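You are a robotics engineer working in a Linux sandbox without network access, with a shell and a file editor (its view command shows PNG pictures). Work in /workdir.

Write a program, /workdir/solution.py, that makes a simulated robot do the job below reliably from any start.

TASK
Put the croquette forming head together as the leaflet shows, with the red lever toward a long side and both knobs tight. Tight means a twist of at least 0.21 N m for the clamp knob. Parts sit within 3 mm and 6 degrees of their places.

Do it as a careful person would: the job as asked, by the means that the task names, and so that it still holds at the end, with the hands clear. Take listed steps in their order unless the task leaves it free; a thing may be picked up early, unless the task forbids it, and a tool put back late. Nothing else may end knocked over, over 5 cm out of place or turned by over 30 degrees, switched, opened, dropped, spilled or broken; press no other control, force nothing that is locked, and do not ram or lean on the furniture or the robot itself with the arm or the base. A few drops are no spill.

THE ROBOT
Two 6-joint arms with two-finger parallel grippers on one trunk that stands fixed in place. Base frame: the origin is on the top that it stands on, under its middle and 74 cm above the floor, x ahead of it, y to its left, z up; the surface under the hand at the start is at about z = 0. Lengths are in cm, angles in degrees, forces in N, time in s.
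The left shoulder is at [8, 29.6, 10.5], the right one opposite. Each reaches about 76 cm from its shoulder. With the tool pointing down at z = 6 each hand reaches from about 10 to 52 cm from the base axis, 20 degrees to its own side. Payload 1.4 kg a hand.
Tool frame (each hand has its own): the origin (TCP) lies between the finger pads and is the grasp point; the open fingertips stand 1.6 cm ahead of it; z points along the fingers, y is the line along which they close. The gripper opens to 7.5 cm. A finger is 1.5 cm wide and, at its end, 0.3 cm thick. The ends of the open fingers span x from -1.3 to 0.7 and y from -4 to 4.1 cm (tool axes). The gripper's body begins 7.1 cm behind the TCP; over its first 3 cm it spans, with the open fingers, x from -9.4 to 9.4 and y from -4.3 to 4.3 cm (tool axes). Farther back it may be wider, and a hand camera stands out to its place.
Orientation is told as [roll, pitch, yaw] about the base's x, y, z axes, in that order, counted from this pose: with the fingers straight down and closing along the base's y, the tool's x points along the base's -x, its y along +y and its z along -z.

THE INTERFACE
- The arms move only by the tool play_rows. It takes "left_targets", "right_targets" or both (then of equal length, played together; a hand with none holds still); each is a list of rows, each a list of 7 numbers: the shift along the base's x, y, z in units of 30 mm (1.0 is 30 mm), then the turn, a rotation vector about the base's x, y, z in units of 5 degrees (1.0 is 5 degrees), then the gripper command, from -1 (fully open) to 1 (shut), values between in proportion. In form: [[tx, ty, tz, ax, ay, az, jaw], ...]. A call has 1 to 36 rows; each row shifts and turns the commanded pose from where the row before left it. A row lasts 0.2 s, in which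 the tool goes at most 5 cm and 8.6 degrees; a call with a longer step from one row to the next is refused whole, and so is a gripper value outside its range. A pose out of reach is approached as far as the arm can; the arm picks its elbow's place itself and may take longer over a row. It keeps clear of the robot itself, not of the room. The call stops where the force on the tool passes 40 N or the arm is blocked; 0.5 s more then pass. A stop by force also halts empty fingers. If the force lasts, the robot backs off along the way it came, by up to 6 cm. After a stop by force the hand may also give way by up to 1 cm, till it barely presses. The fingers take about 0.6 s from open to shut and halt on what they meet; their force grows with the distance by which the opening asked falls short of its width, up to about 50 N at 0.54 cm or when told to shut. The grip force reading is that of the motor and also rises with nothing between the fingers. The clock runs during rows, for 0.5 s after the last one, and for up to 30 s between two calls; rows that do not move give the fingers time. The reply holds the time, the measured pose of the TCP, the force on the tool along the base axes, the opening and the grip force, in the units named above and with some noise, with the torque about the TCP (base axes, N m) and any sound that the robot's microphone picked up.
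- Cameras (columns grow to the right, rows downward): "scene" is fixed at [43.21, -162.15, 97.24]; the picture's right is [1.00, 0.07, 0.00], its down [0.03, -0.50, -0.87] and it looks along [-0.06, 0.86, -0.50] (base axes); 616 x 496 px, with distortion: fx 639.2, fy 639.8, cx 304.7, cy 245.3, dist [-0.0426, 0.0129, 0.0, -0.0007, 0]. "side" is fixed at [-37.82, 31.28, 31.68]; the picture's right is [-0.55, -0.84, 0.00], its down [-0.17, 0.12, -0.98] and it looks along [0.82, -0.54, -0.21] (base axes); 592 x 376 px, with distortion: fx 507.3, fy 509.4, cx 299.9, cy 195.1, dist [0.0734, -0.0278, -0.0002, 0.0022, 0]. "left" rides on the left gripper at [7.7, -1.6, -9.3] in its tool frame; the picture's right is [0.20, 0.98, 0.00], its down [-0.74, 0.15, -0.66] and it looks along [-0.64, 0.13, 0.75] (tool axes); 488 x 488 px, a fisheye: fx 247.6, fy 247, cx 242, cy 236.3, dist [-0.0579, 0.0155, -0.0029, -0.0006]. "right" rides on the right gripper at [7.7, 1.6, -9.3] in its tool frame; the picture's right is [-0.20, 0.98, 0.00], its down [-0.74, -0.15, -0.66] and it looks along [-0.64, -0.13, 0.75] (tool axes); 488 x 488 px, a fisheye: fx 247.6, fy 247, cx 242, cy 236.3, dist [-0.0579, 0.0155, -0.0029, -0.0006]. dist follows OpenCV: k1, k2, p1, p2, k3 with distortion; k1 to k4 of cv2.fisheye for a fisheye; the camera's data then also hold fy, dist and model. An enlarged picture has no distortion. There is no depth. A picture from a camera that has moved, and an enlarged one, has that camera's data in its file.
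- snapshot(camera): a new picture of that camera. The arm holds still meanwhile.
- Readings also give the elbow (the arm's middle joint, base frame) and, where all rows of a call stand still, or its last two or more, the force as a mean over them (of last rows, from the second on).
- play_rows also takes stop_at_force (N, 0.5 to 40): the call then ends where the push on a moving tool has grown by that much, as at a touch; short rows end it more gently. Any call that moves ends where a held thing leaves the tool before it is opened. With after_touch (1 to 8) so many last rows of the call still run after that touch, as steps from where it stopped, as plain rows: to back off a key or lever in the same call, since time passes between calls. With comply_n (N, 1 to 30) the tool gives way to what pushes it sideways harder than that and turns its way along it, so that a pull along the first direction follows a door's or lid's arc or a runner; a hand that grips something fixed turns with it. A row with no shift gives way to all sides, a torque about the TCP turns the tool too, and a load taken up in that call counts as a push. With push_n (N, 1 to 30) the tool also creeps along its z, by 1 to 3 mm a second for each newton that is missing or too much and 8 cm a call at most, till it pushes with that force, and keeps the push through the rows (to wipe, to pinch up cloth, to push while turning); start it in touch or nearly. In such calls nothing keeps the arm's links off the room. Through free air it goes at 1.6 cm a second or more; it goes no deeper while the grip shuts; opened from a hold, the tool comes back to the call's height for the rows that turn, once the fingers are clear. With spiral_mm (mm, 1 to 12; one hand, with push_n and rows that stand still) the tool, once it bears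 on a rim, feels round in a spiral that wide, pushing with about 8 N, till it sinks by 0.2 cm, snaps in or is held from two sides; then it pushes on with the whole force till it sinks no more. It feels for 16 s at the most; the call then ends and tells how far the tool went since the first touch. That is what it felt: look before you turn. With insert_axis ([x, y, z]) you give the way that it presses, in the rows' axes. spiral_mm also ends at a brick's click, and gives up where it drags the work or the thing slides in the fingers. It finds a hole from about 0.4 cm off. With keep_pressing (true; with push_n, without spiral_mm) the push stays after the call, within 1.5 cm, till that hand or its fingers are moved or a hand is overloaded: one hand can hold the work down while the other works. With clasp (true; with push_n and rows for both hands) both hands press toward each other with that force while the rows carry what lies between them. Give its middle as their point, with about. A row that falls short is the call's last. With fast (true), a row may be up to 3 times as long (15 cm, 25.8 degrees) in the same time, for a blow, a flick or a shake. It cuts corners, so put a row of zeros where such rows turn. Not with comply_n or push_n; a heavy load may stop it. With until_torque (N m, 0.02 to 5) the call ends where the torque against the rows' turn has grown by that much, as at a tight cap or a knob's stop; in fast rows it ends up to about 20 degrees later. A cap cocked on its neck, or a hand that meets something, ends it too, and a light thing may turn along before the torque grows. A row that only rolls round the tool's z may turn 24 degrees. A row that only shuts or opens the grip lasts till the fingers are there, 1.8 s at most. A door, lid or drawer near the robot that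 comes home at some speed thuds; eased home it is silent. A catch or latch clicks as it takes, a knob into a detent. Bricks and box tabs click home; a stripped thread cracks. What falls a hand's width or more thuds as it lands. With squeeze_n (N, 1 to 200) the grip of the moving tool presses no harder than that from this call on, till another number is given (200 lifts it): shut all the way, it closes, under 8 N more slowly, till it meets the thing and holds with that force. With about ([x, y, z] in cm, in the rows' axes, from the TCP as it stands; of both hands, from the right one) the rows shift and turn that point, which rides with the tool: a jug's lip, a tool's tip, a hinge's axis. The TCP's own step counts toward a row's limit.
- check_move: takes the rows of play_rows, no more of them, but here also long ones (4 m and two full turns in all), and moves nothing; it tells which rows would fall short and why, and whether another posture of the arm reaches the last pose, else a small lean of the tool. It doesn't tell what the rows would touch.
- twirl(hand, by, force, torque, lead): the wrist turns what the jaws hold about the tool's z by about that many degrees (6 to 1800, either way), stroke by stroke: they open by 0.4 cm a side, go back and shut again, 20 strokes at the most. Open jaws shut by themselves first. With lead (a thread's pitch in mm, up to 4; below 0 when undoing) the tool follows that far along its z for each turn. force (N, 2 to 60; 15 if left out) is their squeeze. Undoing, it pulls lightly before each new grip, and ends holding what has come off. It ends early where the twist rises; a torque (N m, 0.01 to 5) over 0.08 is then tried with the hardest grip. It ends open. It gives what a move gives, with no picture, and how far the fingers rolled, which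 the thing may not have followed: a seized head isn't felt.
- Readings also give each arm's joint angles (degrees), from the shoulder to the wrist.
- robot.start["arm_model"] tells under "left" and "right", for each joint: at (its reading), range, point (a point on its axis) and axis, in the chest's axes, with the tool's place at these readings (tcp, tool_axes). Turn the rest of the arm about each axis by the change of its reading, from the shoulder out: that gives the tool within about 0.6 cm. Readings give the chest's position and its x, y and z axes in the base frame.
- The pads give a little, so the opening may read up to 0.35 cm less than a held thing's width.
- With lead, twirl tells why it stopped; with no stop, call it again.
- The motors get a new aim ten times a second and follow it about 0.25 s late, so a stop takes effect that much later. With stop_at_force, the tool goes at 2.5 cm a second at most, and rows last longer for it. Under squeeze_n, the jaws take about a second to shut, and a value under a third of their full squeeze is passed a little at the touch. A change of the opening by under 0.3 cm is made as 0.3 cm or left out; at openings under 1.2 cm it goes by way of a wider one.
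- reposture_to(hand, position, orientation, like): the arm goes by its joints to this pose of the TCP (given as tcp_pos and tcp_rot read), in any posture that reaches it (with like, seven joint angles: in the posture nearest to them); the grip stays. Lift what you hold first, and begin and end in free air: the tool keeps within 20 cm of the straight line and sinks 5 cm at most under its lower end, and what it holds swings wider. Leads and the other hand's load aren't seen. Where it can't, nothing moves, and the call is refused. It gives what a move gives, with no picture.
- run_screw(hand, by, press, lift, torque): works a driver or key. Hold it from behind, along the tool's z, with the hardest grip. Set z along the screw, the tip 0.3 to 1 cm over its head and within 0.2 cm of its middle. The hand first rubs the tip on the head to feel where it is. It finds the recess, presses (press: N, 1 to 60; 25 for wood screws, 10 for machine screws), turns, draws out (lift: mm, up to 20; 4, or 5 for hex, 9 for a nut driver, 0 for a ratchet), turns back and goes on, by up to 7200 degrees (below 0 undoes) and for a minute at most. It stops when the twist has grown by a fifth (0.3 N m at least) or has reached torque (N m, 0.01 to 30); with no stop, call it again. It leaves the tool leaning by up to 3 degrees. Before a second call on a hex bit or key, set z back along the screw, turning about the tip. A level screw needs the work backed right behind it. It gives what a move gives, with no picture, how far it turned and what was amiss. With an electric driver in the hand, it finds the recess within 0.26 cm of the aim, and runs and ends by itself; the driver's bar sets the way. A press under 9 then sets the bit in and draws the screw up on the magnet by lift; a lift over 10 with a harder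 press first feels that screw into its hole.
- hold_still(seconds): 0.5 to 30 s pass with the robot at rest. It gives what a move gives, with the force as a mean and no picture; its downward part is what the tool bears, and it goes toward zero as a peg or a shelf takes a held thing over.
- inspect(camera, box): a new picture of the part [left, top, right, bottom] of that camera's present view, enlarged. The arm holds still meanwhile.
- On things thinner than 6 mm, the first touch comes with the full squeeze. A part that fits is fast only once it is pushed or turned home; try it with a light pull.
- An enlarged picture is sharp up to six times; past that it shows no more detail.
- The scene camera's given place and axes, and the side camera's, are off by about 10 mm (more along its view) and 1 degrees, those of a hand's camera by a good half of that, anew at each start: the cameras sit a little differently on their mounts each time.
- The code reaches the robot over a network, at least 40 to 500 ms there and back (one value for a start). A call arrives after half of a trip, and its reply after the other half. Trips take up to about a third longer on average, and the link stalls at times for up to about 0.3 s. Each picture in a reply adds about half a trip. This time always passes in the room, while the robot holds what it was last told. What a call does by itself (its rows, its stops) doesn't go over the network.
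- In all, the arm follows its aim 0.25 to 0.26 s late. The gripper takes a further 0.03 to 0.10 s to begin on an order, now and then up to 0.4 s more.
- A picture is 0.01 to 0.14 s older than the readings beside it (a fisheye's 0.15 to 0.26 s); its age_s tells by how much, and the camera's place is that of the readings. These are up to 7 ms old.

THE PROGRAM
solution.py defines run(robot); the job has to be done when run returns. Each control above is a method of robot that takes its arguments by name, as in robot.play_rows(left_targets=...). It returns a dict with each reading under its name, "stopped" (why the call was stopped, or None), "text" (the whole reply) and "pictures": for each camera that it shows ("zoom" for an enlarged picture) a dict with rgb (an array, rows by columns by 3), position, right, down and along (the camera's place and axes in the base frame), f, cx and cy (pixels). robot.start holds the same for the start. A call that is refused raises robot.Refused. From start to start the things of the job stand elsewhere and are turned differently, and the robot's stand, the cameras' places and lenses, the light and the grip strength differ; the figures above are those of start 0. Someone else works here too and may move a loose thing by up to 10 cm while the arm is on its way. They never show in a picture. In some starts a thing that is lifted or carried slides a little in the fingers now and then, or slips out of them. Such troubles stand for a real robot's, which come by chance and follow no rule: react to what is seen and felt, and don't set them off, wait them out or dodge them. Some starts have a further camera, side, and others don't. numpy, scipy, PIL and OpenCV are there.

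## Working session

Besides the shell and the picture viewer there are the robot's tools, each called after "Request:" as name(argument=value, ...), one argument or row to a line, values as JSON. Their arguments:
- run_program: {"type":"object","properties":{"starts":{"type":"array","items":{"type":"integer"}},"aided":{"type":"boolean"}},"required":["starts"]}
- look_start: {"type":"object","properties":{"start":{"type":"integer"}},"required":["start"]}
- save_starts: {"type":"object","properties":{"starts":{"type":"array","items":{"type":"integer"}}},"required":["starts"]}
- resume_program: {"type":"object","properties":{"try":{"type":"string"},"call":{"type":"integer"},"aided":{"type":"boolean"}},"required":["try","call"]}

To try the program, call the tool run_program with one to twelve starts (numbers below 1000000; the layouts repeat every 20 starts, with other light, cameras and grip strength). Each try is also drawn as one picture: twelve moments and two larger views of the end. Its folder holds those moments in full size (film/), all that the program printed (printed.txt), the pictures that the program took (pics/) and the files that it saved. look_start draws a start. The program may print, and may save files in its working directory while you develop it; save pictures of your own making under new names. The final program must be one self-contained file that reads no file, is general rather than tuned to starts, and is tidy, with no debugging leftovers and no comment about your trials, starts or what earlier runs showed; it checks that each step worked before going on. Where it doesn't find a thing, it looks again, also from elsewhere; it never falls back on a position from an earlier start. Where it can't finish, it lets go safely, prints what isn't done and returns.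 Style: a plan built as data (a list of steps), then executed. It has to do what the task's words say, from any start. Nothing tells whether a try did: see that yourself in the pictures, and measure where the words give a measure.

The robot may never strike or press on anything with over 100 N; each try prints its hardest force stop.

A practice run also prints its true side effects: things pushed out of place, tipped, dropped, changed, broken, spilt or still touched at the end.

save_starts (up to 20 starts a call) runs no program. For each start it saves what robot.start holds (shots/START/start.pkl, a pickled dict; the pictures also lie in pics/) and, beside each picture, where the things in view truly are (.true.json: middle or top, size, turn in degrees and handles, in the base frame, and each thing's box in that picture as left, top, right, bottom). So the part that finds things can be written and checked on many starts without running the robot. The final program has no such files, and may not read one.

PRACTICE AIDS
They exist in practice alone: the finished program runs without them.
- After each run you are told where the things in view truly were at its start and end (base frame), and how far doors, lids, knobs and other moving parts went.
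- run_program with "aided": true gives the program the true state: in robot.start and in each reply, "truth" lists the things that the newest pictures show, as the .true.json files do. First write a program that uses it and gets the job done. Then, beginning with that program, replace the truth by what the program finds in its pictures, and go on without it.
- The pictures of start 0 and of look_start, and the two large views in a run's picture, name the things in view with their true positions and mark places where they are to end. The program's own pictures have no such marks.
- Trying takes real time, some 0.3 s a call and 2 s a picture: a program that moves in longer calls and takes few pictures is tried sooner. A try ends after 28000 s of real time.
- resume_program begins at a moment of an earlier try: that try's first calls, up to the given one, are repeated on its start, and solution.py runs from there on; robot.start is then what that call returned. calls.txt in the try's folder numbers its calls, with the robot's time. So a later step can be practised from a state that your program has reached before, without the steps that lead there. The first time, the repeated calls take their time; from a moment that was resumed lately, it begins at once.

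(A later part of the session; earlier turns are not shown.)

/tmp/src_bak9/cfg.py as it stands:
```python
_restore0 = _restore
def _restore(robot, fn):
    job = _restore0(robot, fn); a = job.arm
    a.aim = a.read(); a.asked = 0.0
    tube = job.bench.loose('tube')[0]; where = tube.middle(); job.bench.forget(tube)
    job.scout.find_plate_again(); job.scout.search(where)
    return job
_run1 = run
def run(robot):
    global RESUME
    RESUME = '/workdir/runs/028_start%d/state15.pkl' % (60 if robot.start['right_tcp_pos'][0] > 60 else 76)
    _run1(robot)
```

View /tmp/a.png

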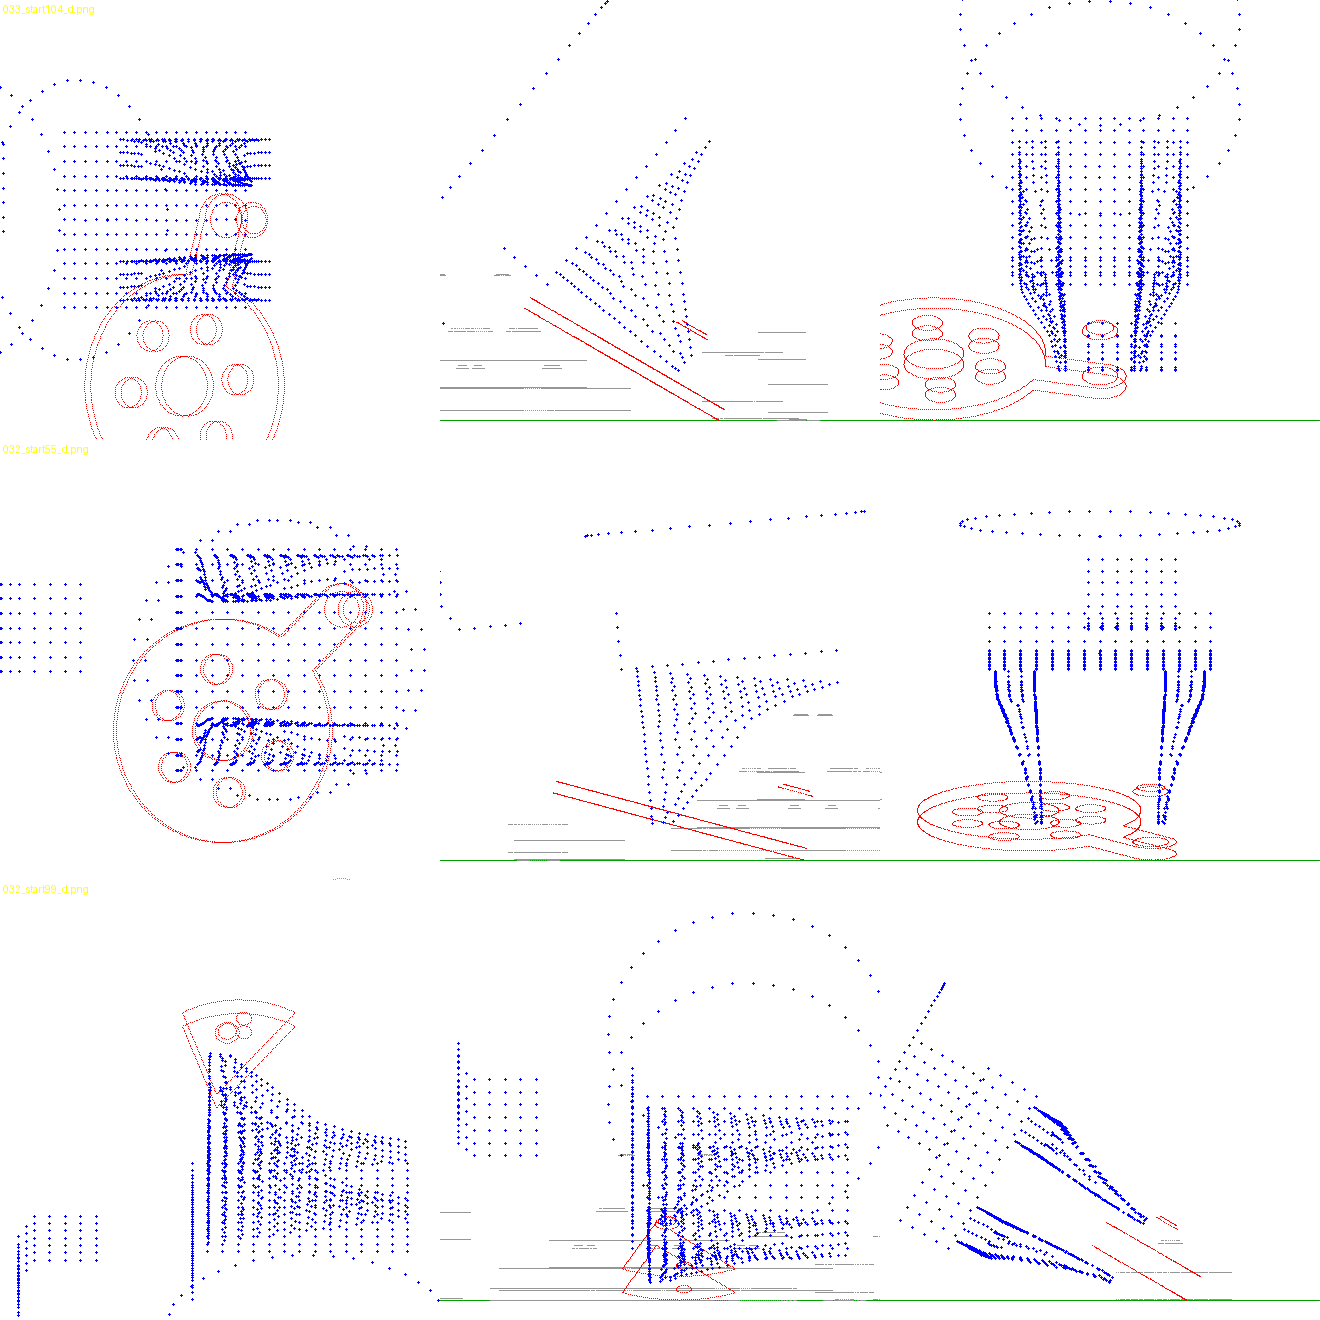

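Request:
run_program(
  starts=[32,33,34,35,36,38,39,40,41,42,49,50],
  aided=true,
)

```text
start 32: the program ran to its end; ended at 856 s after 457 calls; force stops 0; side effects: none; picture: runs/035_start32/film.png
truly, at the start (base frame, cm): forming head plate middle [41.8, -20.0, 3.6], turned -45.0 degrees; iris jaw middle [30.3, 1.9, 1.5], turned 44.0 degrees; iris jaw middle [25.0, -12.2, 1.5], turned 91.0 degrees; iris jaw middle [20.7, -19.0, 1.5], turned -142.0 degrees; iris jaw middle [41.1, -3.2, 1.5], turned -35.0 degrees; iris jaw middle [15.1, -6.9, 1.5], turned 177.0 degrees; iris jaw middle [17.7, 7.3, 1.5], turned -16.0 degrees; drive ring middle [52.1, -36.0, 1.7], turned 119.0 degrees; bridge plate middle [23.9, -34.6, 0.5], turned 64.0 degrees; dough nozzle middle [64.4, -15.8, 1.7], turned -82.0 degrees; filling tube middle [7.3, -4.1, 2.2], turned 38.0 degrees; spacer sleeve middle [34.1, -38.3, 1.6], turned -156.0 degrees; spacer sleeve middle [27.3, -42.8, 1.6], turned -140.0 degrees; clamp knob middle [47.3, -7.9, 0.9], turned 46.0 degrees; clamp knob middle [56.4, -14.1, 0.9], turned -155.0 degrees; forming head leaflet middle [48.5, 13.3, 13.3], turned -48.0 degrees
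truly, at the end (base frame, cm): forming head plate middle [41.8, -20.0, 3.6], turned -45.0 degrees; iris jaw middle [44.5, -21.5, 3.1], turned -44.0 degrees; iris jaw middle [44.4, -18.4, 3.1], turned 16.0 degrees; iris jaw middle [39.1, -21.6, 3.1], turned -164.0 degrees; iris jaw middle [41.8, -23.1, 3.1], turned -103.0 degrees; iris jaw middle [39.0, -18.5, 3.1], turned 135.0 degrees; iris jaw middle [41.6, -16.8, 3.1], turned 74.0 degrees; drive ring middle [43.1, -18.4, 4.7], turned 135.0 degrees; bridge plate middle [23.9, -34.6, 0.5], turned 64.0 degrees; dough nozzle middle [64.4, -15.8, 1.7], turned -82.0 degrees; filling tube middle [7.3, -4.1, 2.2], turned 38.0 degrees; spacer sleeve middle [34.1, -38.3, 1.6], turned -156.0 degrees; spacer sleeve middle [27.3, -42.8, 1.6], turned -140.0 degrees; clamp knob middle [47.3, -7.9, 0.9], turned 46.0 degrees; clamp knob middle [56.4, -14.1, 0.9], turned -155.0 degrees
jaw 2 on its pin: dropped
jaw 4 on its pin: dropped
jaw 6 on its pin: dropped
drive ring over the pegs: dropped
drive ring over the pegs: dropped
The forming head is put together.
calls 457 time 1174 cpu 109 MB 472

start 33: the program ran to its end; ended at 1164 s after 593 calls; force stops 0; side effects: none; picture: runs/035_start33/film.png
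truly, at the start (base frame, cm): forming head plate middle [39.8, -14.0, 3.6], turned -48.0 degrees; iris jaw middle [14.8, 3.9, 1.5], turned -151.0 degrees; iris jaw middle [9.0, -7.9, 1.5], turned 54.0 degrees; iris jaw middle [26.7, -1.3, 1.5], turned 72.0 degrees; iris jaw middle [35.9, 4.7, 1.5], turned -52.0 degrees; iris jaw middle [52.0, -6.6, 1.5], turned 122.0 degrees; iris jaw middle [29.1, 15.9, 1.5], turned -75.0 degrees; drive ring middle [58.9, -20.5, 1.7], turned -40.0 degrees; bridge plate middle [25.4, -30.2, 0.5], turned -26.0 degrees; dough nozzle middle [47.4, -32.9, 1.7], turned -33.0 degrees; filling tube middle [15.6, 15.8, 2.2], turned 165.0 degrees; spacer sleeve middle [31.6, -45.4, 1.6], turned -66.0 degrees; spacer sleeve middle [53.1, -30.3, 1.6], turned 110.0 degrees; clamp knob middle [49.3, 0.3, 0.9], turned 43.0 degrees; clamp knob middle [43.8, 2.6, 0.9], turned 112.0 degrees; forming head leaflet middle [54.3, 16.5, 13.3], turned -45.0 degrees
truly, at the end (base frame, cm): forming head plate middle [39.8, -14.0, 3.6], turned -48.0 degrees; iris jaw middle [37.1, -12.4, 3.1], turned 131.0 degrees; iris jaw middle [42.4, -15.7, 3.1], turned -47.0 degrees; iris jaw middle [39.6, -17.2, 3.1], turned -107.0 degrees; iris jaw middle [37.0, -15.6, 3.1], turned -168.0 degrees; iris jaw middle [42.5, -12.7, 3.1], turned 15.0 degrees; iris jaw middle [39.7, -10.9, 3.1], turned 70.0 degrees; drive ring middle [41.4, -12.7, 4.7], turned 132.0 degrees; bridge plate middle [25.4, -30.2, 0.5], turned -26.0 degrees; dough nozzle middle [47.4, -32.9, 1.7], turned -33.0 degrees; filling tube middle [15.6, 15.8, 2.2], turned 165.0 degrees; spacer sleeve middle [31.6, -45.4, 1.6], turned -66.0 degrees; spacer sleeve middle [53.1, -30.3, 1.6], turned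 110.0 degrees; clamp knob middle [49.3, 0.3, 0.9], turned 43.0 degrees; clamp knob middle [43.8, 2.6, 0.9], turned 112.0 degrees
jaw 2 on its pin: dropped
jaw 4 on its pin: dropped
jaw 6 on its pin: dropped
drive ring over the pegs: dropped
drive ring over the pegs: dropped
The forming head is put together.
calls 593 time 1496 cpu 150 MB 485

start 34: the program ran to its end; ended at 1805 s after 817 calls; force stops 0; side effects: none; picture: runs/035_start34/film.png
truly, at the start (base frame, cm): forming head plate middle [40.7, -14.0, 3.6], turned -48.0 degrees; iris jaw middle [10.0, -7.3, 1.5], turned -150.0 degrees; iris jaw middle [40.8, 7.5, 1.5], turned -17.0 degrees; iris jaw middle [16.2, -23.0, 1.5], turned -10.0 degrees; iris jaw middle [31.3, 10.6, 1.5], turned 46.0 degrees; iris jaw middle [28.4, -3.4, 1.5], turned 170.0 degrees; iris jaw middle [14.1, 2.3, 1.5], turned 153.0 degrees; drive ring middle [57.7, -22.8, 1.7], turned 142.0 degrees; bridge plate middle [27.5, -36.1, 0.5], turned -20.0 degrees; dough nozzle middle [61.8, -8.7, 1.7], turned -143.0 degrees; filling tube middle [28.0, 17.8, 2.2], turned 114.0 degrees; spacer sleeve middle [44.0, -29.1, 1.6], turned 2.0 degrees; spacer sleeve middle [26.1, -15.8, 1.6], turned 151.0 degrees; clamp knob middle [47.9, -0.3, 0.9], turned 114.0 degrees; clamp knob middle [52.5, -5.3, 0.9], turned 30.0 degrees; forming head leaflet middle [53.0, 18.2, 13.3], turned -45.0 degrees
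truly, at the end (base frame, cm): forming head plate middle [40.7, -14.0, 3.6], turned -48.0 degrees; iris jaw middle [37.9, -15.5, 3.1], turned -168.0 degrees; iris jaw middle [43.8, -5.2, 2.5], turned 14.0 degrees; iris jaw middle [40.6, -17.1, 3.1], turned -107.0 degrees; iris jaw middle [43.4, -15.6, 3.1], turned -48.0 degrees; iris jaw middle [38.1, -12.4, 3.1], turned 133.0 degrees; iris jaw middle [14.1, 2.3, 1.5], turned 153.0 degrees; drive ring middle [57.7, -22.8, 1.7], turned 142.0 degrees; bridge plate middle [27.5, -36.1, 0.5], turned -20.0 degrees; dough nozzle middle [61.8, -8.7, 1.7], turned -143.0 degrees; filling tube middle [28.0, 17.8, 2.2], turned 114.0 degrees; spacer sleeve middle [44.0, -29.1, 1.6], turned 2.0 degrees; spacer sleeve middle [26.1, -15.8, 1.6], turned 151.0 degrees; clamp knob middle [47.9, -0.3, 0.9], turned 114.0 degrees; clamp knob middle [52.5, -5.3, 0.9], turned 30.0 degrees
jaw 2 on its pin: dropped
jaw 4 on its pin: dropped
jaw 4 on its pin: the jaw is not where it was
jaw 4 on its pin: the jaw is not where it was
jaw 4 on its pin: the hand cannot get at the jaw
jaw 4 on its pin: the jaw is not where it was
jaw 4 on its pin: the jaw is not where it was
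jaw 5 on its pin: the jaw is not where it was
jaw 5 on its pin: the jaw is not where it was
jaw 5 on its pin: the jaw is not where it was
jaw 5 on its pin: the jaw is not where it was
jaw 5 on its pin: the jaw is not where it was
jaw 5 on its pin: the jaw is not where it was
jaw 5 on its pin: the jaw is not where it was
jaw 5 on its pin: the jaw is not where it was
jaw 5 on its pin: the jaw is not where it was
Not done: jaw 5 on its pin; jaw 6 on its pin; drive ring over the pegs
calls 817 time 2274 cpu 242 MB 478

start 35: the program ran to its end; ended at 1736 s after 767 calls; force stops 0; side effects: none; picture: runs/035_start35/film.png
truly, at the start (base frame, cm): forming head plate middle [43.6, -24.4, 3.6], turned -40.0 degrees; iris jaw middle [26.4, -42.5, 1.5], turned -179.0 degrees; iris jaw middle [14.4, -2.0, 1.5], turned 19.0 degrees; iris jaw middle [25.8, -23.5, 1.5], turned -139.0 degrees; iris jaw middle [14.1, -25.0, 1.5], turned 54.0 degrees; iris jaw middle [39.2, -3.4, 1.5], turned -169.0 degrees; iris jaw middle [28.7, -15.1, 1.5], turned -148.0 degrees; drive ring middle [58.3, -35.4, 1.7], turned 135.0 degrees; bridge plate middle [36.6, -34.2, 0.5], turned -45.0 degrees; dough nozzle middle [47.3, -9.8, 1.7], turned -25.0 degrees; filling tube middle [25.2, -8.4, 2.2], turned -133.0 degrees; spacer sleeve middle [53.9, -20.7, 1.6], turned -21.0 degrees; spacer sleeve middle [68.1, -38.1, 1.6], turned -116.0 degrees; clamp knob middle [50.5, -15.8, 0.9], turned -22.0 degrees; clamp knob middle [45.1, -44.8, 0.9], turned -153.0 degrees; forming head leaflet middle [54.0, 8.1, 13.3], turned -44.0 degrees
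truly, at the end (base frame, cm): forming head plate middle [43.6, -24.4, 3.6], turned -40.0 degrees; iris jaw middle [41.0, -26.3, 3.1], turned -160.0 degrees; iris jaw middle [43.9, -27.6, 3.1], turned -100.0 degrees; iris jaw middle [46.5, -25.7, 3.1], turned -40.0 degrees; iris jaw middle [37.9, -15.4, 1.5], turned -108.0 degrees; iris jaw middle [46.1, -22.6, 3.1], turned 20.0 degrees; iris jaw middle [40.7, -23.1, 3.1], turned 140.0 degrees; drive ring middle [58.3, -35.4, 1.7], turned 135.0 degrees; bridge plate middle [36.6, -34.2, 0.5], turned -45.0 degrees; dough nozzle middle [47.3, -9.8, 1.7], turned -25.0 degrees; filling tube middle [25.2, -8.4, 2.2], turned -133.0 degrees; spacer sleeve middle [53.9, -20.7, 1.6], turned -21.0 degrees; spacer sleeve middle [68.1, -38.1, 1.6], turned -116.0 degrees; clamp knob middle [50.5, -15.8, 0.9], turned -22.0 degrees; clamp knob middle [45.1, -44.8, 0.9], turned -153.0 degrees
jaw 2 on its pin: dropped
jaw 4 on its pin: dropped
jaw 6 on its pin: dropped
jaw 6 on its pin: the hand cannot get at the jaw
jaw 6 on its pin: the hand cannot get at the jaw
jaw 6 on its pin: the hand cannot get at the jaw
jaw 6 on its pin: the hand cannot get at the jaw
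jaw 6 on its pin: the hand cannot get at the jaw
jaw 6 on its pin: the hand cannot get at the jaw
jaw 6 on its pin: the hand cannot get at the jaw
jaw 6 on its pin: the hand cannot get at the jaw
Not done: jaw 6 on its pin; drive ring over the pegs
calls 767 time 2182 cpu 269 MB 470

start 36: the program ran to its end; ended at 1945 s after 884 calls; force stops 0; side effects: none; picture: runs/035_start36/film.png
truly, at the start (base frame, cm): forming head plate middle [40.2, -13.9, 3.6], turned -56.0 degrees; iris jaw middle [22.9, 20.8, 1.5], turned 160.0 degrees; iris jaw middle [12.4, -4.1, 1.5], turned -13.0 degrees; iris jaw middle [20.3, 0.6, 1.5], turned 136.0 degrees; iris jaw middle [9.5, 4.8, 1.5], turned -46.0 degrees; iris jaw middle [36.4, 9.6, 1.5], turned -3.0 degrees; iris jaw middle [23.3, 9.3, 1.5], turned -138.0 degrees; drive ring middle [55.1, -26.9, 1.7], turned 138.0 degrees; bridge plate middle [34.9, -37.1, 0.5], turned -17.0 degrees; dough nozzle middle [60.7, -10.2, 1.7], turned -95.0 degrees; filling tube middle [47.8, 2.1, 2.2], turned 97.0 degrees; spacer sleeve middle [24.5, -18.5, 1.6], turned 46.0 degrees; spacer sleeve middle [65.2, -5.5, 1.6], turned 10.0 degrees; clamp knob middle [19.1, -9.3, 0.9], turned 110.0 degrees; clamp knob middle [19.2, -23.5, 0.9], turned 50.0 degrees; forming head leaflet middle [50.6, 20.1, 13.3], turned -46.0 degrees
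truly, at the end (base frame, cm): forming head plate middle [40.2, -13.9, 3.6], turned -56.0 degrees; iris jaw middle [40.6, -10.7, 3.1], turned 62.0 degrees; iris jaw middle [39.6, -16.9, 3.1], turned -115.0 degrees; iris jaw middle [37.7, -11.9, 3.1], turned 123.0 degrees; iris jaw middle [43.1, -12.8, 3.1], turned 4.0 degrees; iris jaw middle [42.5, -15.9, 3.1], turned -55.0 degrees; iris jaw middle [37.2, -15.0, 3.1], turned -176.0 degrees; drive ring middle [42.0, -12.5, 4.7], turned 124.0 degrees; bridge plate middle [34.9, -37.1, 0.5], turned -17.0 degrees; dough nozzle middle [60.7, -10.2, 1.7], turned -95.0 degrees; filling tube middle [53.5, -0.2, 1.1], turned 73.0 degrees; spacer sleeve middle [24.5, -18.5, 1.6], turned 46.0 degrees; spacer sleeve middle [65.2, -5.5, 1.6], turned 10.0 degrees; clamp knob middle [19.1, -9.3, 0.9], turned 110.0 degrees; clamp knob middle [19.2, -23.5, 0.9], turned 50.0 degrees
jaw 2 on its pin: dropped
jaw 4 on its pin: dropped
jaw 4 on its pin: the jaw is not where it was
jaw 4 on its pin: the jaw is not where it was
jaw 4 on its pin: the jaw is not where it was
jaw 6 on its pin: dropped
jaw 6 on its pin: no jaw was found
drive ring over the pegs: dropped
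drive ring over the pegs: dropped
The forming head is put together.
calls 884 time 2457 cpu 272 MB 505

start 38: the program ran to its end; ended at 1198 s after 507 calls; force stops 0; side effects: none; picture: runs/035_start38/film.png
truly, at the start (base frame, cm): forming head plate middle [39.4, -22.4, 3.6], turned -45.0 degrees; iris jaw middle [20.9, -36.0, 1.5], turned 29.0 degrees; iris jaw middle [35.3, -4.3, 1.5], turned 69.0 degrees; iris jaw middle [10.8, -18.4, 1.5], turned -8.0 degrees; iris jaw middle [23.1, -10.7, 1.5], turned -110.0 degrees; iris jaw middle [11.0, -3.3, 1.5], turned 38.0 degrees; iris jaw middle [30.1, 7.5, 1.5], turned 103.0 degrees; drive ring middle [57.7, -32.3, 1.7], turned -134.0 degrees; bridge plate middle [29.4, -29.1, 0.5], turned -44.0 degrees; dough nozzle middle [62.2, -22.7, 1.7], turned 141.0 degrees; filling tube middle [68.7, -18.5, 2.2], turned -7.0 degrees; spacer sleeve middle [45.8, -33.6, 1.6], turned -23.0 degrees; spacer sleeve middle [49.5, -41.5, 1.6], turned 76.0 degrees; clamp knob middle [46.2, -2.4, 0.9], turned -40.0 degrees; clamp knob middle [51.0, -18.9, 0.9], turned -24.0 degrees; forming head leaflet middle [53.8, 9.8, 13.3], turned -45.0 degrees
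truly, at the end (base frame, cm): forming head plate middle [39.4, -22.4, 3.6], turned -45.0 degrees; iris jaw middle [36.7, -20.9, 3.1], turned 135.0 degrees; iris jaw middle [35.3, -4.3, 1.5], turned 69.0 degrees; iris jaw middle [10.8, -18.4, 1.5], turned -8.0 degrees; iris jaw middle [31.6, -26.2, 1.5], turned 96.0 degrees; iris jaw middle [11.0, -3.3, 1.5], turned 38.0 degrees; iris jaw middle [30.1, 7.5, 1.5], turned 103.0 degrees; drive ring middle [57.7, -32.3, 1.7], turned -134.0 degrees; bridge plate middle [29.4, -29.1, 0.5], turned -44.0 degrees; dough nozzle middle [62.2, -22.7, 1.7], turned 141.0 degrees; filling tube middle [68.7, -18.5, 2.2], turned -7.0 degrees; spacer sleeve middle [45.8, -33.6, 1.6], turned -23.0 degrees; spacer sleeve middle [49.5, -41.5, 1.6], turned 76.0 degrees; clamp knob middle [46.2, -2.4, 0.9], turned -40.0 degrees; clamp knob middle [51.0, -18.9, 0.9], turned -24.0 degrees
jaw 2 on its pin: dropped
jaw 2 on its pin: the hand cannot get at the jaw
jaw 2 on its pin: the hand cannot get at the jaw
jaw 2 on its pin: the hand cannot get at the jaw
jaw 2 on its pin: the hand cannot get at the jaw
jaw 2 on its pin: the hand cannot get at the jaw
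jaw 2 on its pin: the hand cannot get at the jaw
jaw 2 on its pin: the hand cannot get at the jaw
jaw 2 on its pin: the hand cannot get at the jaw
Not done: jaw 2 on its pin; jaw 3 on its pin; jaw 4 on its pin; jaw 5 on its pin; jaw 6 on its pin; drive ring over the pegs
calls 507 time 1457 cpu 221 MB 468

start 39: the program ran to its end; ended at 911 s after 454 calls; force stops 0; side effects: none; picture: runs/035_start39/film.png
truly, at the start (base frame, cm): forming head plate middle [39.6, -13.5, 3.6], turned -49.0 degrees; iris jaw middle [22.5, -27.3, 1.5], turned -159.0 degrees; iris jaw middle [43.6, 5.2, 1.5], turned 81.0 degrees; iris jaw middle [13.6, -6.3, 1.5], turned -161.0 degrees; iris jaw middle [31.6, 0.6, 1.5], turned 40.0 degrees; iris jaw middle [18.4, 8.6, 1.5], turned 82.0 degrees; iris jaw middle [27.5, 18.1, 1.5], turned 153.0 degrees; drive ring middle [55.3, -25.9, 1.7], turned 134.0 degrees; bridge plate middle [29.7, -33.3, 0.5], turned -131.0 degrees; dough nozzle middle [61.2, -9.1, 1.7], turned -47.0 degrees; filling tube middle [31.0, -20.8, 2.2], turned -77.0 degrees; spacer sleeve middle [39.6, -41.1, 1.6], turned -10.0 degrees; spacer sleeve middle [51.6, -8.5, 1.6], turned -145.0 degrees; clamp knob middle [54.3, -13.0, 0.9], turned -106.0 degrees; clamp knob middle [30.9, -42.7, 0.9], turned -171.0 degrees; forming head leaflet middle [51.6, 19.5, 13.3], turned -45.0 degrees
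truly, at the end (base frame, cm): forming head plate middle [39.6, -13.5, 3.6], turned -49.0 degrees; iris jaw middle [36.8, -15.0, 3.1], turned -168.0 degrees; iris jaw middle [42.4, -12.1, 3.1], turned 11.0 degrees; iris jaw middle [36.9, -11.8, 3.1], turned 130.0 degrees; iris jaw middle [39.5, -16.7, 3.1], turned -109.0 degrees; iris jaw middle [42.2, -15.2, 3.1], turned -49.0 degrees; iris jaw middle [39.7, -10.4, 3.1], turned 71.0 degrees; drive ring middle [41.1, -12.1, 4.7], turned 131.0 degrees; bridge plate middle [29.7, -33.3, 0.5], turned -131.0 degrees; dough nozzle middle [61.2, -9.1, 1.7], turned -47.0 degrees; filling tube middle [27.4, -13.4, 1.1], turned -125.0 degrees; spacer sleeve middle [39.6, -41.1, 1.6], turned -10.0 degrees; spacer sleeve middle [51.6, -8.5, 1.6], turned -145.0 degrees; clamp knob middle [53.3, -11.0, 0.9], turned 130.0 degrees; clamp knob middle [30.9, -42.7, 0.9], turned -171.0 degrees
jaw 2 on its pin: something has been moved
jaw 2 on its pin: dropped
jaw 4 on its pin: dropped
jaw 6 on its pin: dropped
drive ring over the pegs: dropped
drive ring over the pegs: dropped
The forming head is put together.
calls 454 time 1250 cpu 133 MB 471

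start 40: the program ran to its end; ended at 1544 s after 786 calls; force stops 0; side effects: none; picture: runs/035_start40/film.png
truly, at the start (base frame, cm): forming head plate middle [46.4, -19.6, 3.6], turned -47.0 degrees; iris jaw middle [26.9, -16.0, 1.5], turned -10.0 degrees; iris jaw middle [22.2, 13.5, 1.5], turned -157.0 degrees; iris jaw middle [34.5, -26.8, 1.5], turned -51.0 degrees; iris jaw middle [19.4, -24.0, 1.5], turned -50.0 degrees; iris jaw middle [37.2, -5.9, 1.5], turned -114.0 degrees; iris jaw middle [17.6, 3.3, 1.5], turned 127.0 degrees; drive ring middle [55.5, -37.0, 1.7], turned 128.0 degrees; bridge plate middle [28.1, -36.5, 0.5], turned -54.0 degrees; dough nozzle middle [63.2, -17.0, 1.7], turned -35.0 degrees; filling tube middle [65.5, -22.4, 2.2], turned -57.0 degrees; spacer sleeve middle [50.6, -8.5, 1.6], turned -139.0 degrees; spacer sleeve middle [44.9, -33.3, 1.6], turned 29.0 degrees; clamp knob middle [38.4, 5.9, 0.9], turned 59.0 degrees; clamp knob middle [26.8, 1.6, 0.9], turned 175.0 degrees; forming head leaflet middle [56.6, 11.5, 13.3], turned -44.0 degrees
truly, at the end (base frame, cm): forming head plate middle [46.4, -19.6, 3.6], turned -46.0 degrees; iris jaw middle [46.3, -22.7, 3.1], turned -106.0 degrees; iris jaw middle [49.0, -18.0, 3.1], turned 13.0 degrees; iris jaw middle [43.6, -21.2, 3.1], turned -166.0 degrees; iris jaw middle [49.0, -21.1, 3.1], turned -45.0 degrees; iris jaw middle [46.3, -16.4, 3.1], turned 72.0 degrees; iris jaw middle [43.6, -18.0, 3.1], turned 133.0 degrees; drive ring middle [44.6, -21.1, 4.7], turned -46.0 degrees; bridge plate middle [28.1, -36.5, 0.5], turned -54.0 degrees; dough nozzle middle [63.2, -17.0, 1.7], turned -35.0 degrees; filling tube middle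 [65.5, -22.4, 2.2], turned -57.0 degrees; spacer sleeve middle [50.6, -8.5, 1.6], turned -139.0 degrees; spacer sleeve middle [44.9, -33.3, 1.6], turned 29.0 degrees; clamp knob middle [38.4, 5.9, 0.9], turned 59.0 degrees; clamp knob middle [26.8, 1.6, 0.9], turned 175.0 degrees
jaw 2 on its pin: dropped
jaw 4 on its pin: dropped
jaw 6 on its pin: the jaw is not where it was
jaw 6 on its pin: dropped
drive ring over the pegs: dropped
drive ring over the pegs: dropped
drive ring over the pegs: the jaw does not sit right
jaw 2 on its pin: the jaw does not sit right
jaw 1 on its pin: the hand cannot get at the jaw
The forming head is put together.
calls 786 time 1881 cpu 171 MB 470

start 41: the program ran to its end; ended at 944 s after 478 calls; force stops 0; side effects: none; picture: runs/035_start41/film.png
truly, at the start (base frame, cm): forming head plate middle [42.2, -20.5, 3.6], turned -44.0 degrees; iris jaw middle [7.5, -11.6, 1.5], turned 111.0 degrees; iris jaw middle [13.0, -1.9, 1.5], turned 78.0 degrees; iris jaw middle [27.2, 0.6, 1.5], turned 85.0 degrees; iris jaw middle [14.2, -23.8, 1.5], turned 109.0 degrees; iris jaw middle [39.3, -1.2, 1.5], turned -12.0 degrees; iris jaw middle [32.4, 7.3, 1.5], turned -135.0 degrees; drive ring middle [56.6, -32.1, 1.7], turned 131.0 degrees; bridge plate middle [35.1, -42.4, 0.5], turned -44.0 degrees; dough nozzle middle [66.1, -18.2, 1.7], turned -145.0 degrees; filling tube middle [21.9, -22.2, 2.2], turned -55.0 degrees; spacer sleeve middle [49.0, -9.3, 1.6], turned 158.0 degrees; spacer sleeve middle [33.4, -27.0, 1.6], turned 145.0 degrees; clamp knob middle [23.8, -7.9, 0.9], turned -16.0 degrees; clamp knob middle [41.5, -37.3, 0.9], turned -32.0 degrees; forming head leaflet middle [53.6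, 9.8, 13.3], turned -45.0 degrees
truly, at the end (base frame, cm): forming head plate middle [42.2, -20.5, 3.6], turned -44.0 degrees; iris jaw middle [39.4, -19.1, 3.1], turned 135.0 degrees; iris jaw middle [44.9, -22.0, 3.1], turned -42.0 degrees; iris jaw middle [44.8, -18.9, 3.1], turned 17.0 degrees; iris jaw middle [42.1, -17.4, 3.1], turned 76.0 degrees; iris jaw middle [42.3, -23.6, 3.1], turned -103.0 degrees; iris jaw middle [39.6, -22.2, 3.1], turned -165.0 degrees; drive ring middle [43.7, -19.1, 4.7], turned 135.0 degrees; bridge plate middle [35.1, -42.4, 0.5], turned -44.0 degrees; dough nozzle middle [66.1, -18.2, 1.7], turned -145.0 degrees; filling tube middle [21.9, -22.2, 2.2], turned -55.0 degrees; spacer sleeve middle [49.0, -9.3, 1.6], turned 158.0 degrees; spacer sleeve middle [33.4, -27.0, 1.6], turned 145.0 degrees; clamp knob middle [23.8, -7.9, 0.9], turned -16.0 degrees; clamp knob middle [41.5, -37.3, 0.9], turned -32.0 degrees
jaw 1 on its pin: something has been moved
jaw 2 on its pin: dropped
jaw 4 on its pin: dropped
jaw 6 on its pin: dropped
drive ring over the pegs: dropped
drive ring over the pegs: dropped
The forming head is put together.
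calls 478 time 1301 cpu 120 MB 480

start 42: the program ran to its end; ended at 2542 s after 1099 calls; force stops 0; side effects: none; picture: runs/035_start42/film.png
truly, at the start (base frame, cm): forming head plate middle [38.0, -13.6, 3.6], turned -56.0 degrees; iris jaw middle [19.2, -8.4, 1.5], turned 74.0 degrees; iris jaw middle [24.2, 13.9, 1.5], turned 123.0 degrees; iris jaw middle [20.2, 6.0, 1.5], turned -125.0 degrees; iris jaw middle [12.4, -17.8, 1.5], turned -93.0 degrees; iris jaw middle [34.7, 8.2, 1.5], turned -38.0 degrees; iris jaw middle [27.7, -0.3, 1.5], turned 39.0 degrees; drive ring middle [59.6, -24.7, 1.7], turned 125.0 degrees; bridge plate middle [22.7, -25.8, 0.5], turned 49.0 degrees; dough nozzle middle [66.9, -10.6, 1.7], turned 17.0 degrees; filling tube middle [31.8, -27.3, 2.2], turned -80.0 degrees; spacer sleeve middle [40.1, -39.0, 1.6], turned -29.0 degrees; spacer sleeve middle [47.5, -40.7, 1.6], turned -107.0 degrees; clamp knob middle [42.1, 2.6, 0.9], turned -163.0 degrees; clamp knob middle [49.3, -1.3, 0.9], turned 59.0 degrees; forming head leaflet middle [53.9, 15.5, 13.3], turned -46.0 degrees
truly, at the end (base frame, cm): forming head plate middle [38.0, -13.6, 3.6], turned -56.0 degrees; iris jaw middle [41.0, -12.5, 3.1], turned 4.0 degrees; iris jaw middle [38.5, -10.5, 3.1], turned 64.0 degrees; iris jaw middle [35.5, -11.6, 3.1], turned 125.0 degrees; iris jaw middle [35.0, -14.7, 3.1], turned -176.0 degrees; iris jaw middle [37.5, -16.8, 3.1], turned -116.0 degrees; iris jaw middle [40.4, -15.7, 3.1], turned -56.0 degrees; drive ring middle [39.9, -13.1, 6.3], turned 124.0 degrees; bridge plate middle [22.7, -25.8, 0.5], turned 49.0 degrees; dough nozzle middle [66.9, -10.6, 1.7], turned 17.0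 degrees; filling tube middle [31.8, -27.3, 2.2], turned -80.0 degrees; spacer sleeve middle [40.1, -39.0, 1.6], turned -29.0 degrees; spacer sleeve middle [47.5, -40.7, 1.6], turned -107.0 degrees; clamp knob middle [42.1, 2.6, 0.9], turned -163.0 degrees; clamp knob middle [49.3, -1.3, 0.9], turned 59.0 degrees
jaw 2 on its pin: dropped
jaw 4 on its pin: dropped
jaw 6 on its pin: dropped
drive ring over the pegs: dropped
drive ring over the pegs: the ring is not where it was
drive ring over the pegs: no ring was found
drive ring over the pegs: no ring was found
drive ring over the pegs: no ring was found
drive ring over the pegs: no ring was found
drive ring over the pegs: no ring was found
drive ring over the pegs: no ring was found
drive ring over the pegs: no ring was found
Not done: drive ring over the pegs
calls 1099 time 3338 cpu 468 MB 453

start 49: the program ran to its end; ended at 1896 s after 797 calls; force stops 0; side effects: none; picture: runs/035_start49/film.png
truly, at the start (base frame, cm): forming head plate middle [42.0, -12.5, 3.6], turned -34.0 degrees; iris jaw middle [15.9, -20.0, 1.5], turned -102.0 degrees; iris jaw middle [18.8, 1.5, 1.5], turned 92.0 degrees; iris jaw middle [42.3, 7.1, 1.5], turned -127.0 degrees; iris jaw middle [9.2, -11.9, 1.5], turned 85.0 degrees; iris jaw middle [28.1, 7.5, 1.5], turned -60.0 degrees; iris jaw middle [21.8, -10.0, 1.5], turned 38.0 degrees; drive ring middle [54.8, -24.8, 1.7], turned 135.0 degrees; bridge plate middle [30.5, -21.7, 0.5], turned -42.0 degrees; dough nozzle middle [61.0, -11.3, 1.7], turned 92.0 degrees; filling tube middle [50.6, -2.7, 2.2], turned -109.0 degrees; spacer sleeve middle [43.4, -32.2, 1.6], turned 106.0 degrees; spacer sleeve middle [50.2, -35.0, 1.6], turned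 38.0 degrees; clamp knob middle [27.1, 18.9, 0.9], turned 167.0 degrees; clamp knob middle [24.3, -26.2, 0.9], turned -179.0 degrees; forming head leaflet middle [53.6, 16.9, 13.3], turned -45.0 degrees
truly, at the end (base frame, cm): forming head plate middle [42.0, -12.5, 3.6], turned -34.0 degrees; iris jaw middle [39.0, -11.5, 3.1], turned 148.0 degrees; iris jaw middle [44.3, -10.3, 3.1], turned 23.0 degrees; iris jaw middle [41.3, -9.4, 3.1], turned 86.0 degrees; iris jaw middle [44.9, -13.4, 3.1], turned -35.0 degrees; iris jaw middle [39.7, -14.5, 3.1], turned -152.0 degrees; iris jaw middle [42.6, -15.5, 3.1], turned -95.0 degrees; drive ring middle [40.6, -14.2, 4.7], turned -34.0 degrees; bridge plate middle [29.6, -22.8, 0.5], turned -33.0 degrees; dough nozzle middle [61.0, -11.3, 1.7], turned 92.0 degrees; filling tube middle [50.6, -2.7, 2.2], turned -109.0 degrees; spacer sleeve middle [43.4, -32.2, 1.6], turned 106.0 degrees; spacer sleeve middle [50.2, -35.0, 1.6], turned 38.0 degrees; clamp knob middle [27.1, 18.9, 0.9], turned 167.0 degrees; clamp knob middle [24.3, -26.2, 0.9], turned -179.0 degrees
jaw 2 on its pin: dropped
jaw 4 on its pin: dropped
jaw 6 on its pin: dropped
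drive ring over the pegs: dropped
drive ring over the pegs: the jaw does not sit right
jaw 1 on its pin: the jaw does not sit right
jaw 1 on its pin: the jaw does not sit right
jaw 1 on its pin: the jaw has slid too far in the fingers
drive ring over the pegs: dropped
The forming head is put together.
calls 797 time 2481 cpu 190 MB 495

start 50: the program ran to its end; ended at 1109 s after 549 calls; force stops 0; side effects: none; picture: runs/035_start50/film.png
truly, at the start (base frame, cm): forming head plate middle [39.2, -14.3, 3.6], turned -43.0 degrees; iris jaw middle [12.9, -13.9, 1.5], turned -173.0 degrees; iris jaw middle [19.8, 17.9, 1.5], turned 43.0 degrees; iris jaw middle [16.2, -4.8, 1.5], turned -137.0 degrees; iris jaw middle [26.8, -4.1, 1.5], turned 29.0 degrees; iris jaw middle [42.3, 4.0, 1.5], turned -37.0 degrees; iris jaw middle [29.9, 6.4, 1.5], turned 161.0 degrees; drive ring middle [60.8, -19.9, 1.7], turned 145.0 degrees; bridge plate middle [31.8, -26.4, 0.5], turned -42.0 degrees; dough nozzle middle [47.3, -28.7, 1.7], turned -104.0 degrees; filling tube middle [47.7, -5.0, 2.2], turned 50.0 degrees; spacer sleeve middle [55.6, -32.5, 1.6], turned -150.0 degrees; spacer sleeve middle [27.1, -43.1, 1.6], turned 157.0 degrees; clamp knob middle [54.4, -8.3, 0.9], turned -73.0 degrees; clamp knob middle [33.6, 14.6, 0.9], turned -49.0 degrees; forming head leaflet middle [54.5, 15.8, 13.3], turned -45.0 degrees
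truly, at the end (base frame, cm): forming head plate middle [39.3, -14.3, 3.6], turned -43.0 degrees; iris jaw middle [36.4, -12.9, 3.1], turned 136.0 degrees; iris jaw middle [41.8, -12.6, 3.1], turned 16.0 degrees; iris jaw middle [36.6, -16.0, 3.1], turned -163.0 degrees; iris jaw middle [39.4, -17.4, 3.1], turned -102.0 degrees; iris jaw middle [41.9, -15.7, 3.1], turned -40.0 degrees; iris jaw middle [39.0, -11.2, 3.1], turned 75.0 degrees; drive ring middle [40.6, -12.9, 4.7], turned 137.0 degrees; bridge plate middle [31.8, -26.4, 0.5], turned -42.0 degrees; dough nozzle middle [47.3, -28.7, 1.7], turned -104.0 degrees; filling tube middle [47.7, -5.0, 2.2], turned 50.0 degrees; spacer sleeve middle [55.6, -32.5, 1.6], turned -150.0 degrees; spacer sleeve middle [27.1, -43.1, 1.6], turned 157.0 degrees; clamp knob middle [54.4, -8.3, 0.9], turned -73.0 degrees; clamp knob middle [33.6, 14.6, 0.9], turned -49.0 degrees
jaw 2 on its pin: dropped
jaw 4 on its pin: dropped
jaw 6 on its pin: dropped
drive ring over the pegs: dropped
drive ring over the pegs: dropped
The forming head is put together.
calls 549 time 1373 cpu 130 MB 488
```

```bash
cd /workdir; ls; wc -l src/*.py; cat build.sh; cat src/cfg.py
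```

```text
__pycache__
build.sh
cases
pics
runs
shots
solution.py
src
st25_1.pkl
start0
tools
   331 src/arm.py
   141 src/bench.py
     5 src/cfg.py
   127 src/debug.py
    31 src/drop.py
    23 src/exp1.py
    13 src/exp10.py
    18 src/exp2.py
    13 src/exp3.py
    33 src/exp4.py
    15 src/exp5.py
     9 src/exp6.py
    23 src/exp7.py
    36 src/exp8.py
    22 src/exp9.py
    30 src/exp_common.py
   187 src/find.py
   211 src/grasp.py
   169 src/hand.py
   328 src/job.py
   399 src/job_old.py
   165 src/kin.py
   125 src/kin_old.py
    10 src/log.py
    19 src/main_dev.py
    30 src/plan.py
   117 src/scout.py
   183 src/see.py
   301 src/shapes.py
   190 src/sprawl.py
  3304 total
#!/bin/bash
cd /workdir/src
cat kin.py shapes.py see.py find.py arm.py bench.py grasp.py plan.py scout.py hand.py sprawl.py job.py "$@" > ../solution.py
python3 -m py_compile ../solution.py
python3 /workdir/tools/names.py
SKIP=(7,8,9,10,11,12,13,14,15)
DROPS={'jaw 2':1,'jaw 4':1,'jaw 6':1,'drive':2}
DROP_SPAN={'jaw':(0.1,0.7),'ring':(0.35,0.75)}
DROP_TIP={'jaw':0.7}
ATTEMPTS=9
```

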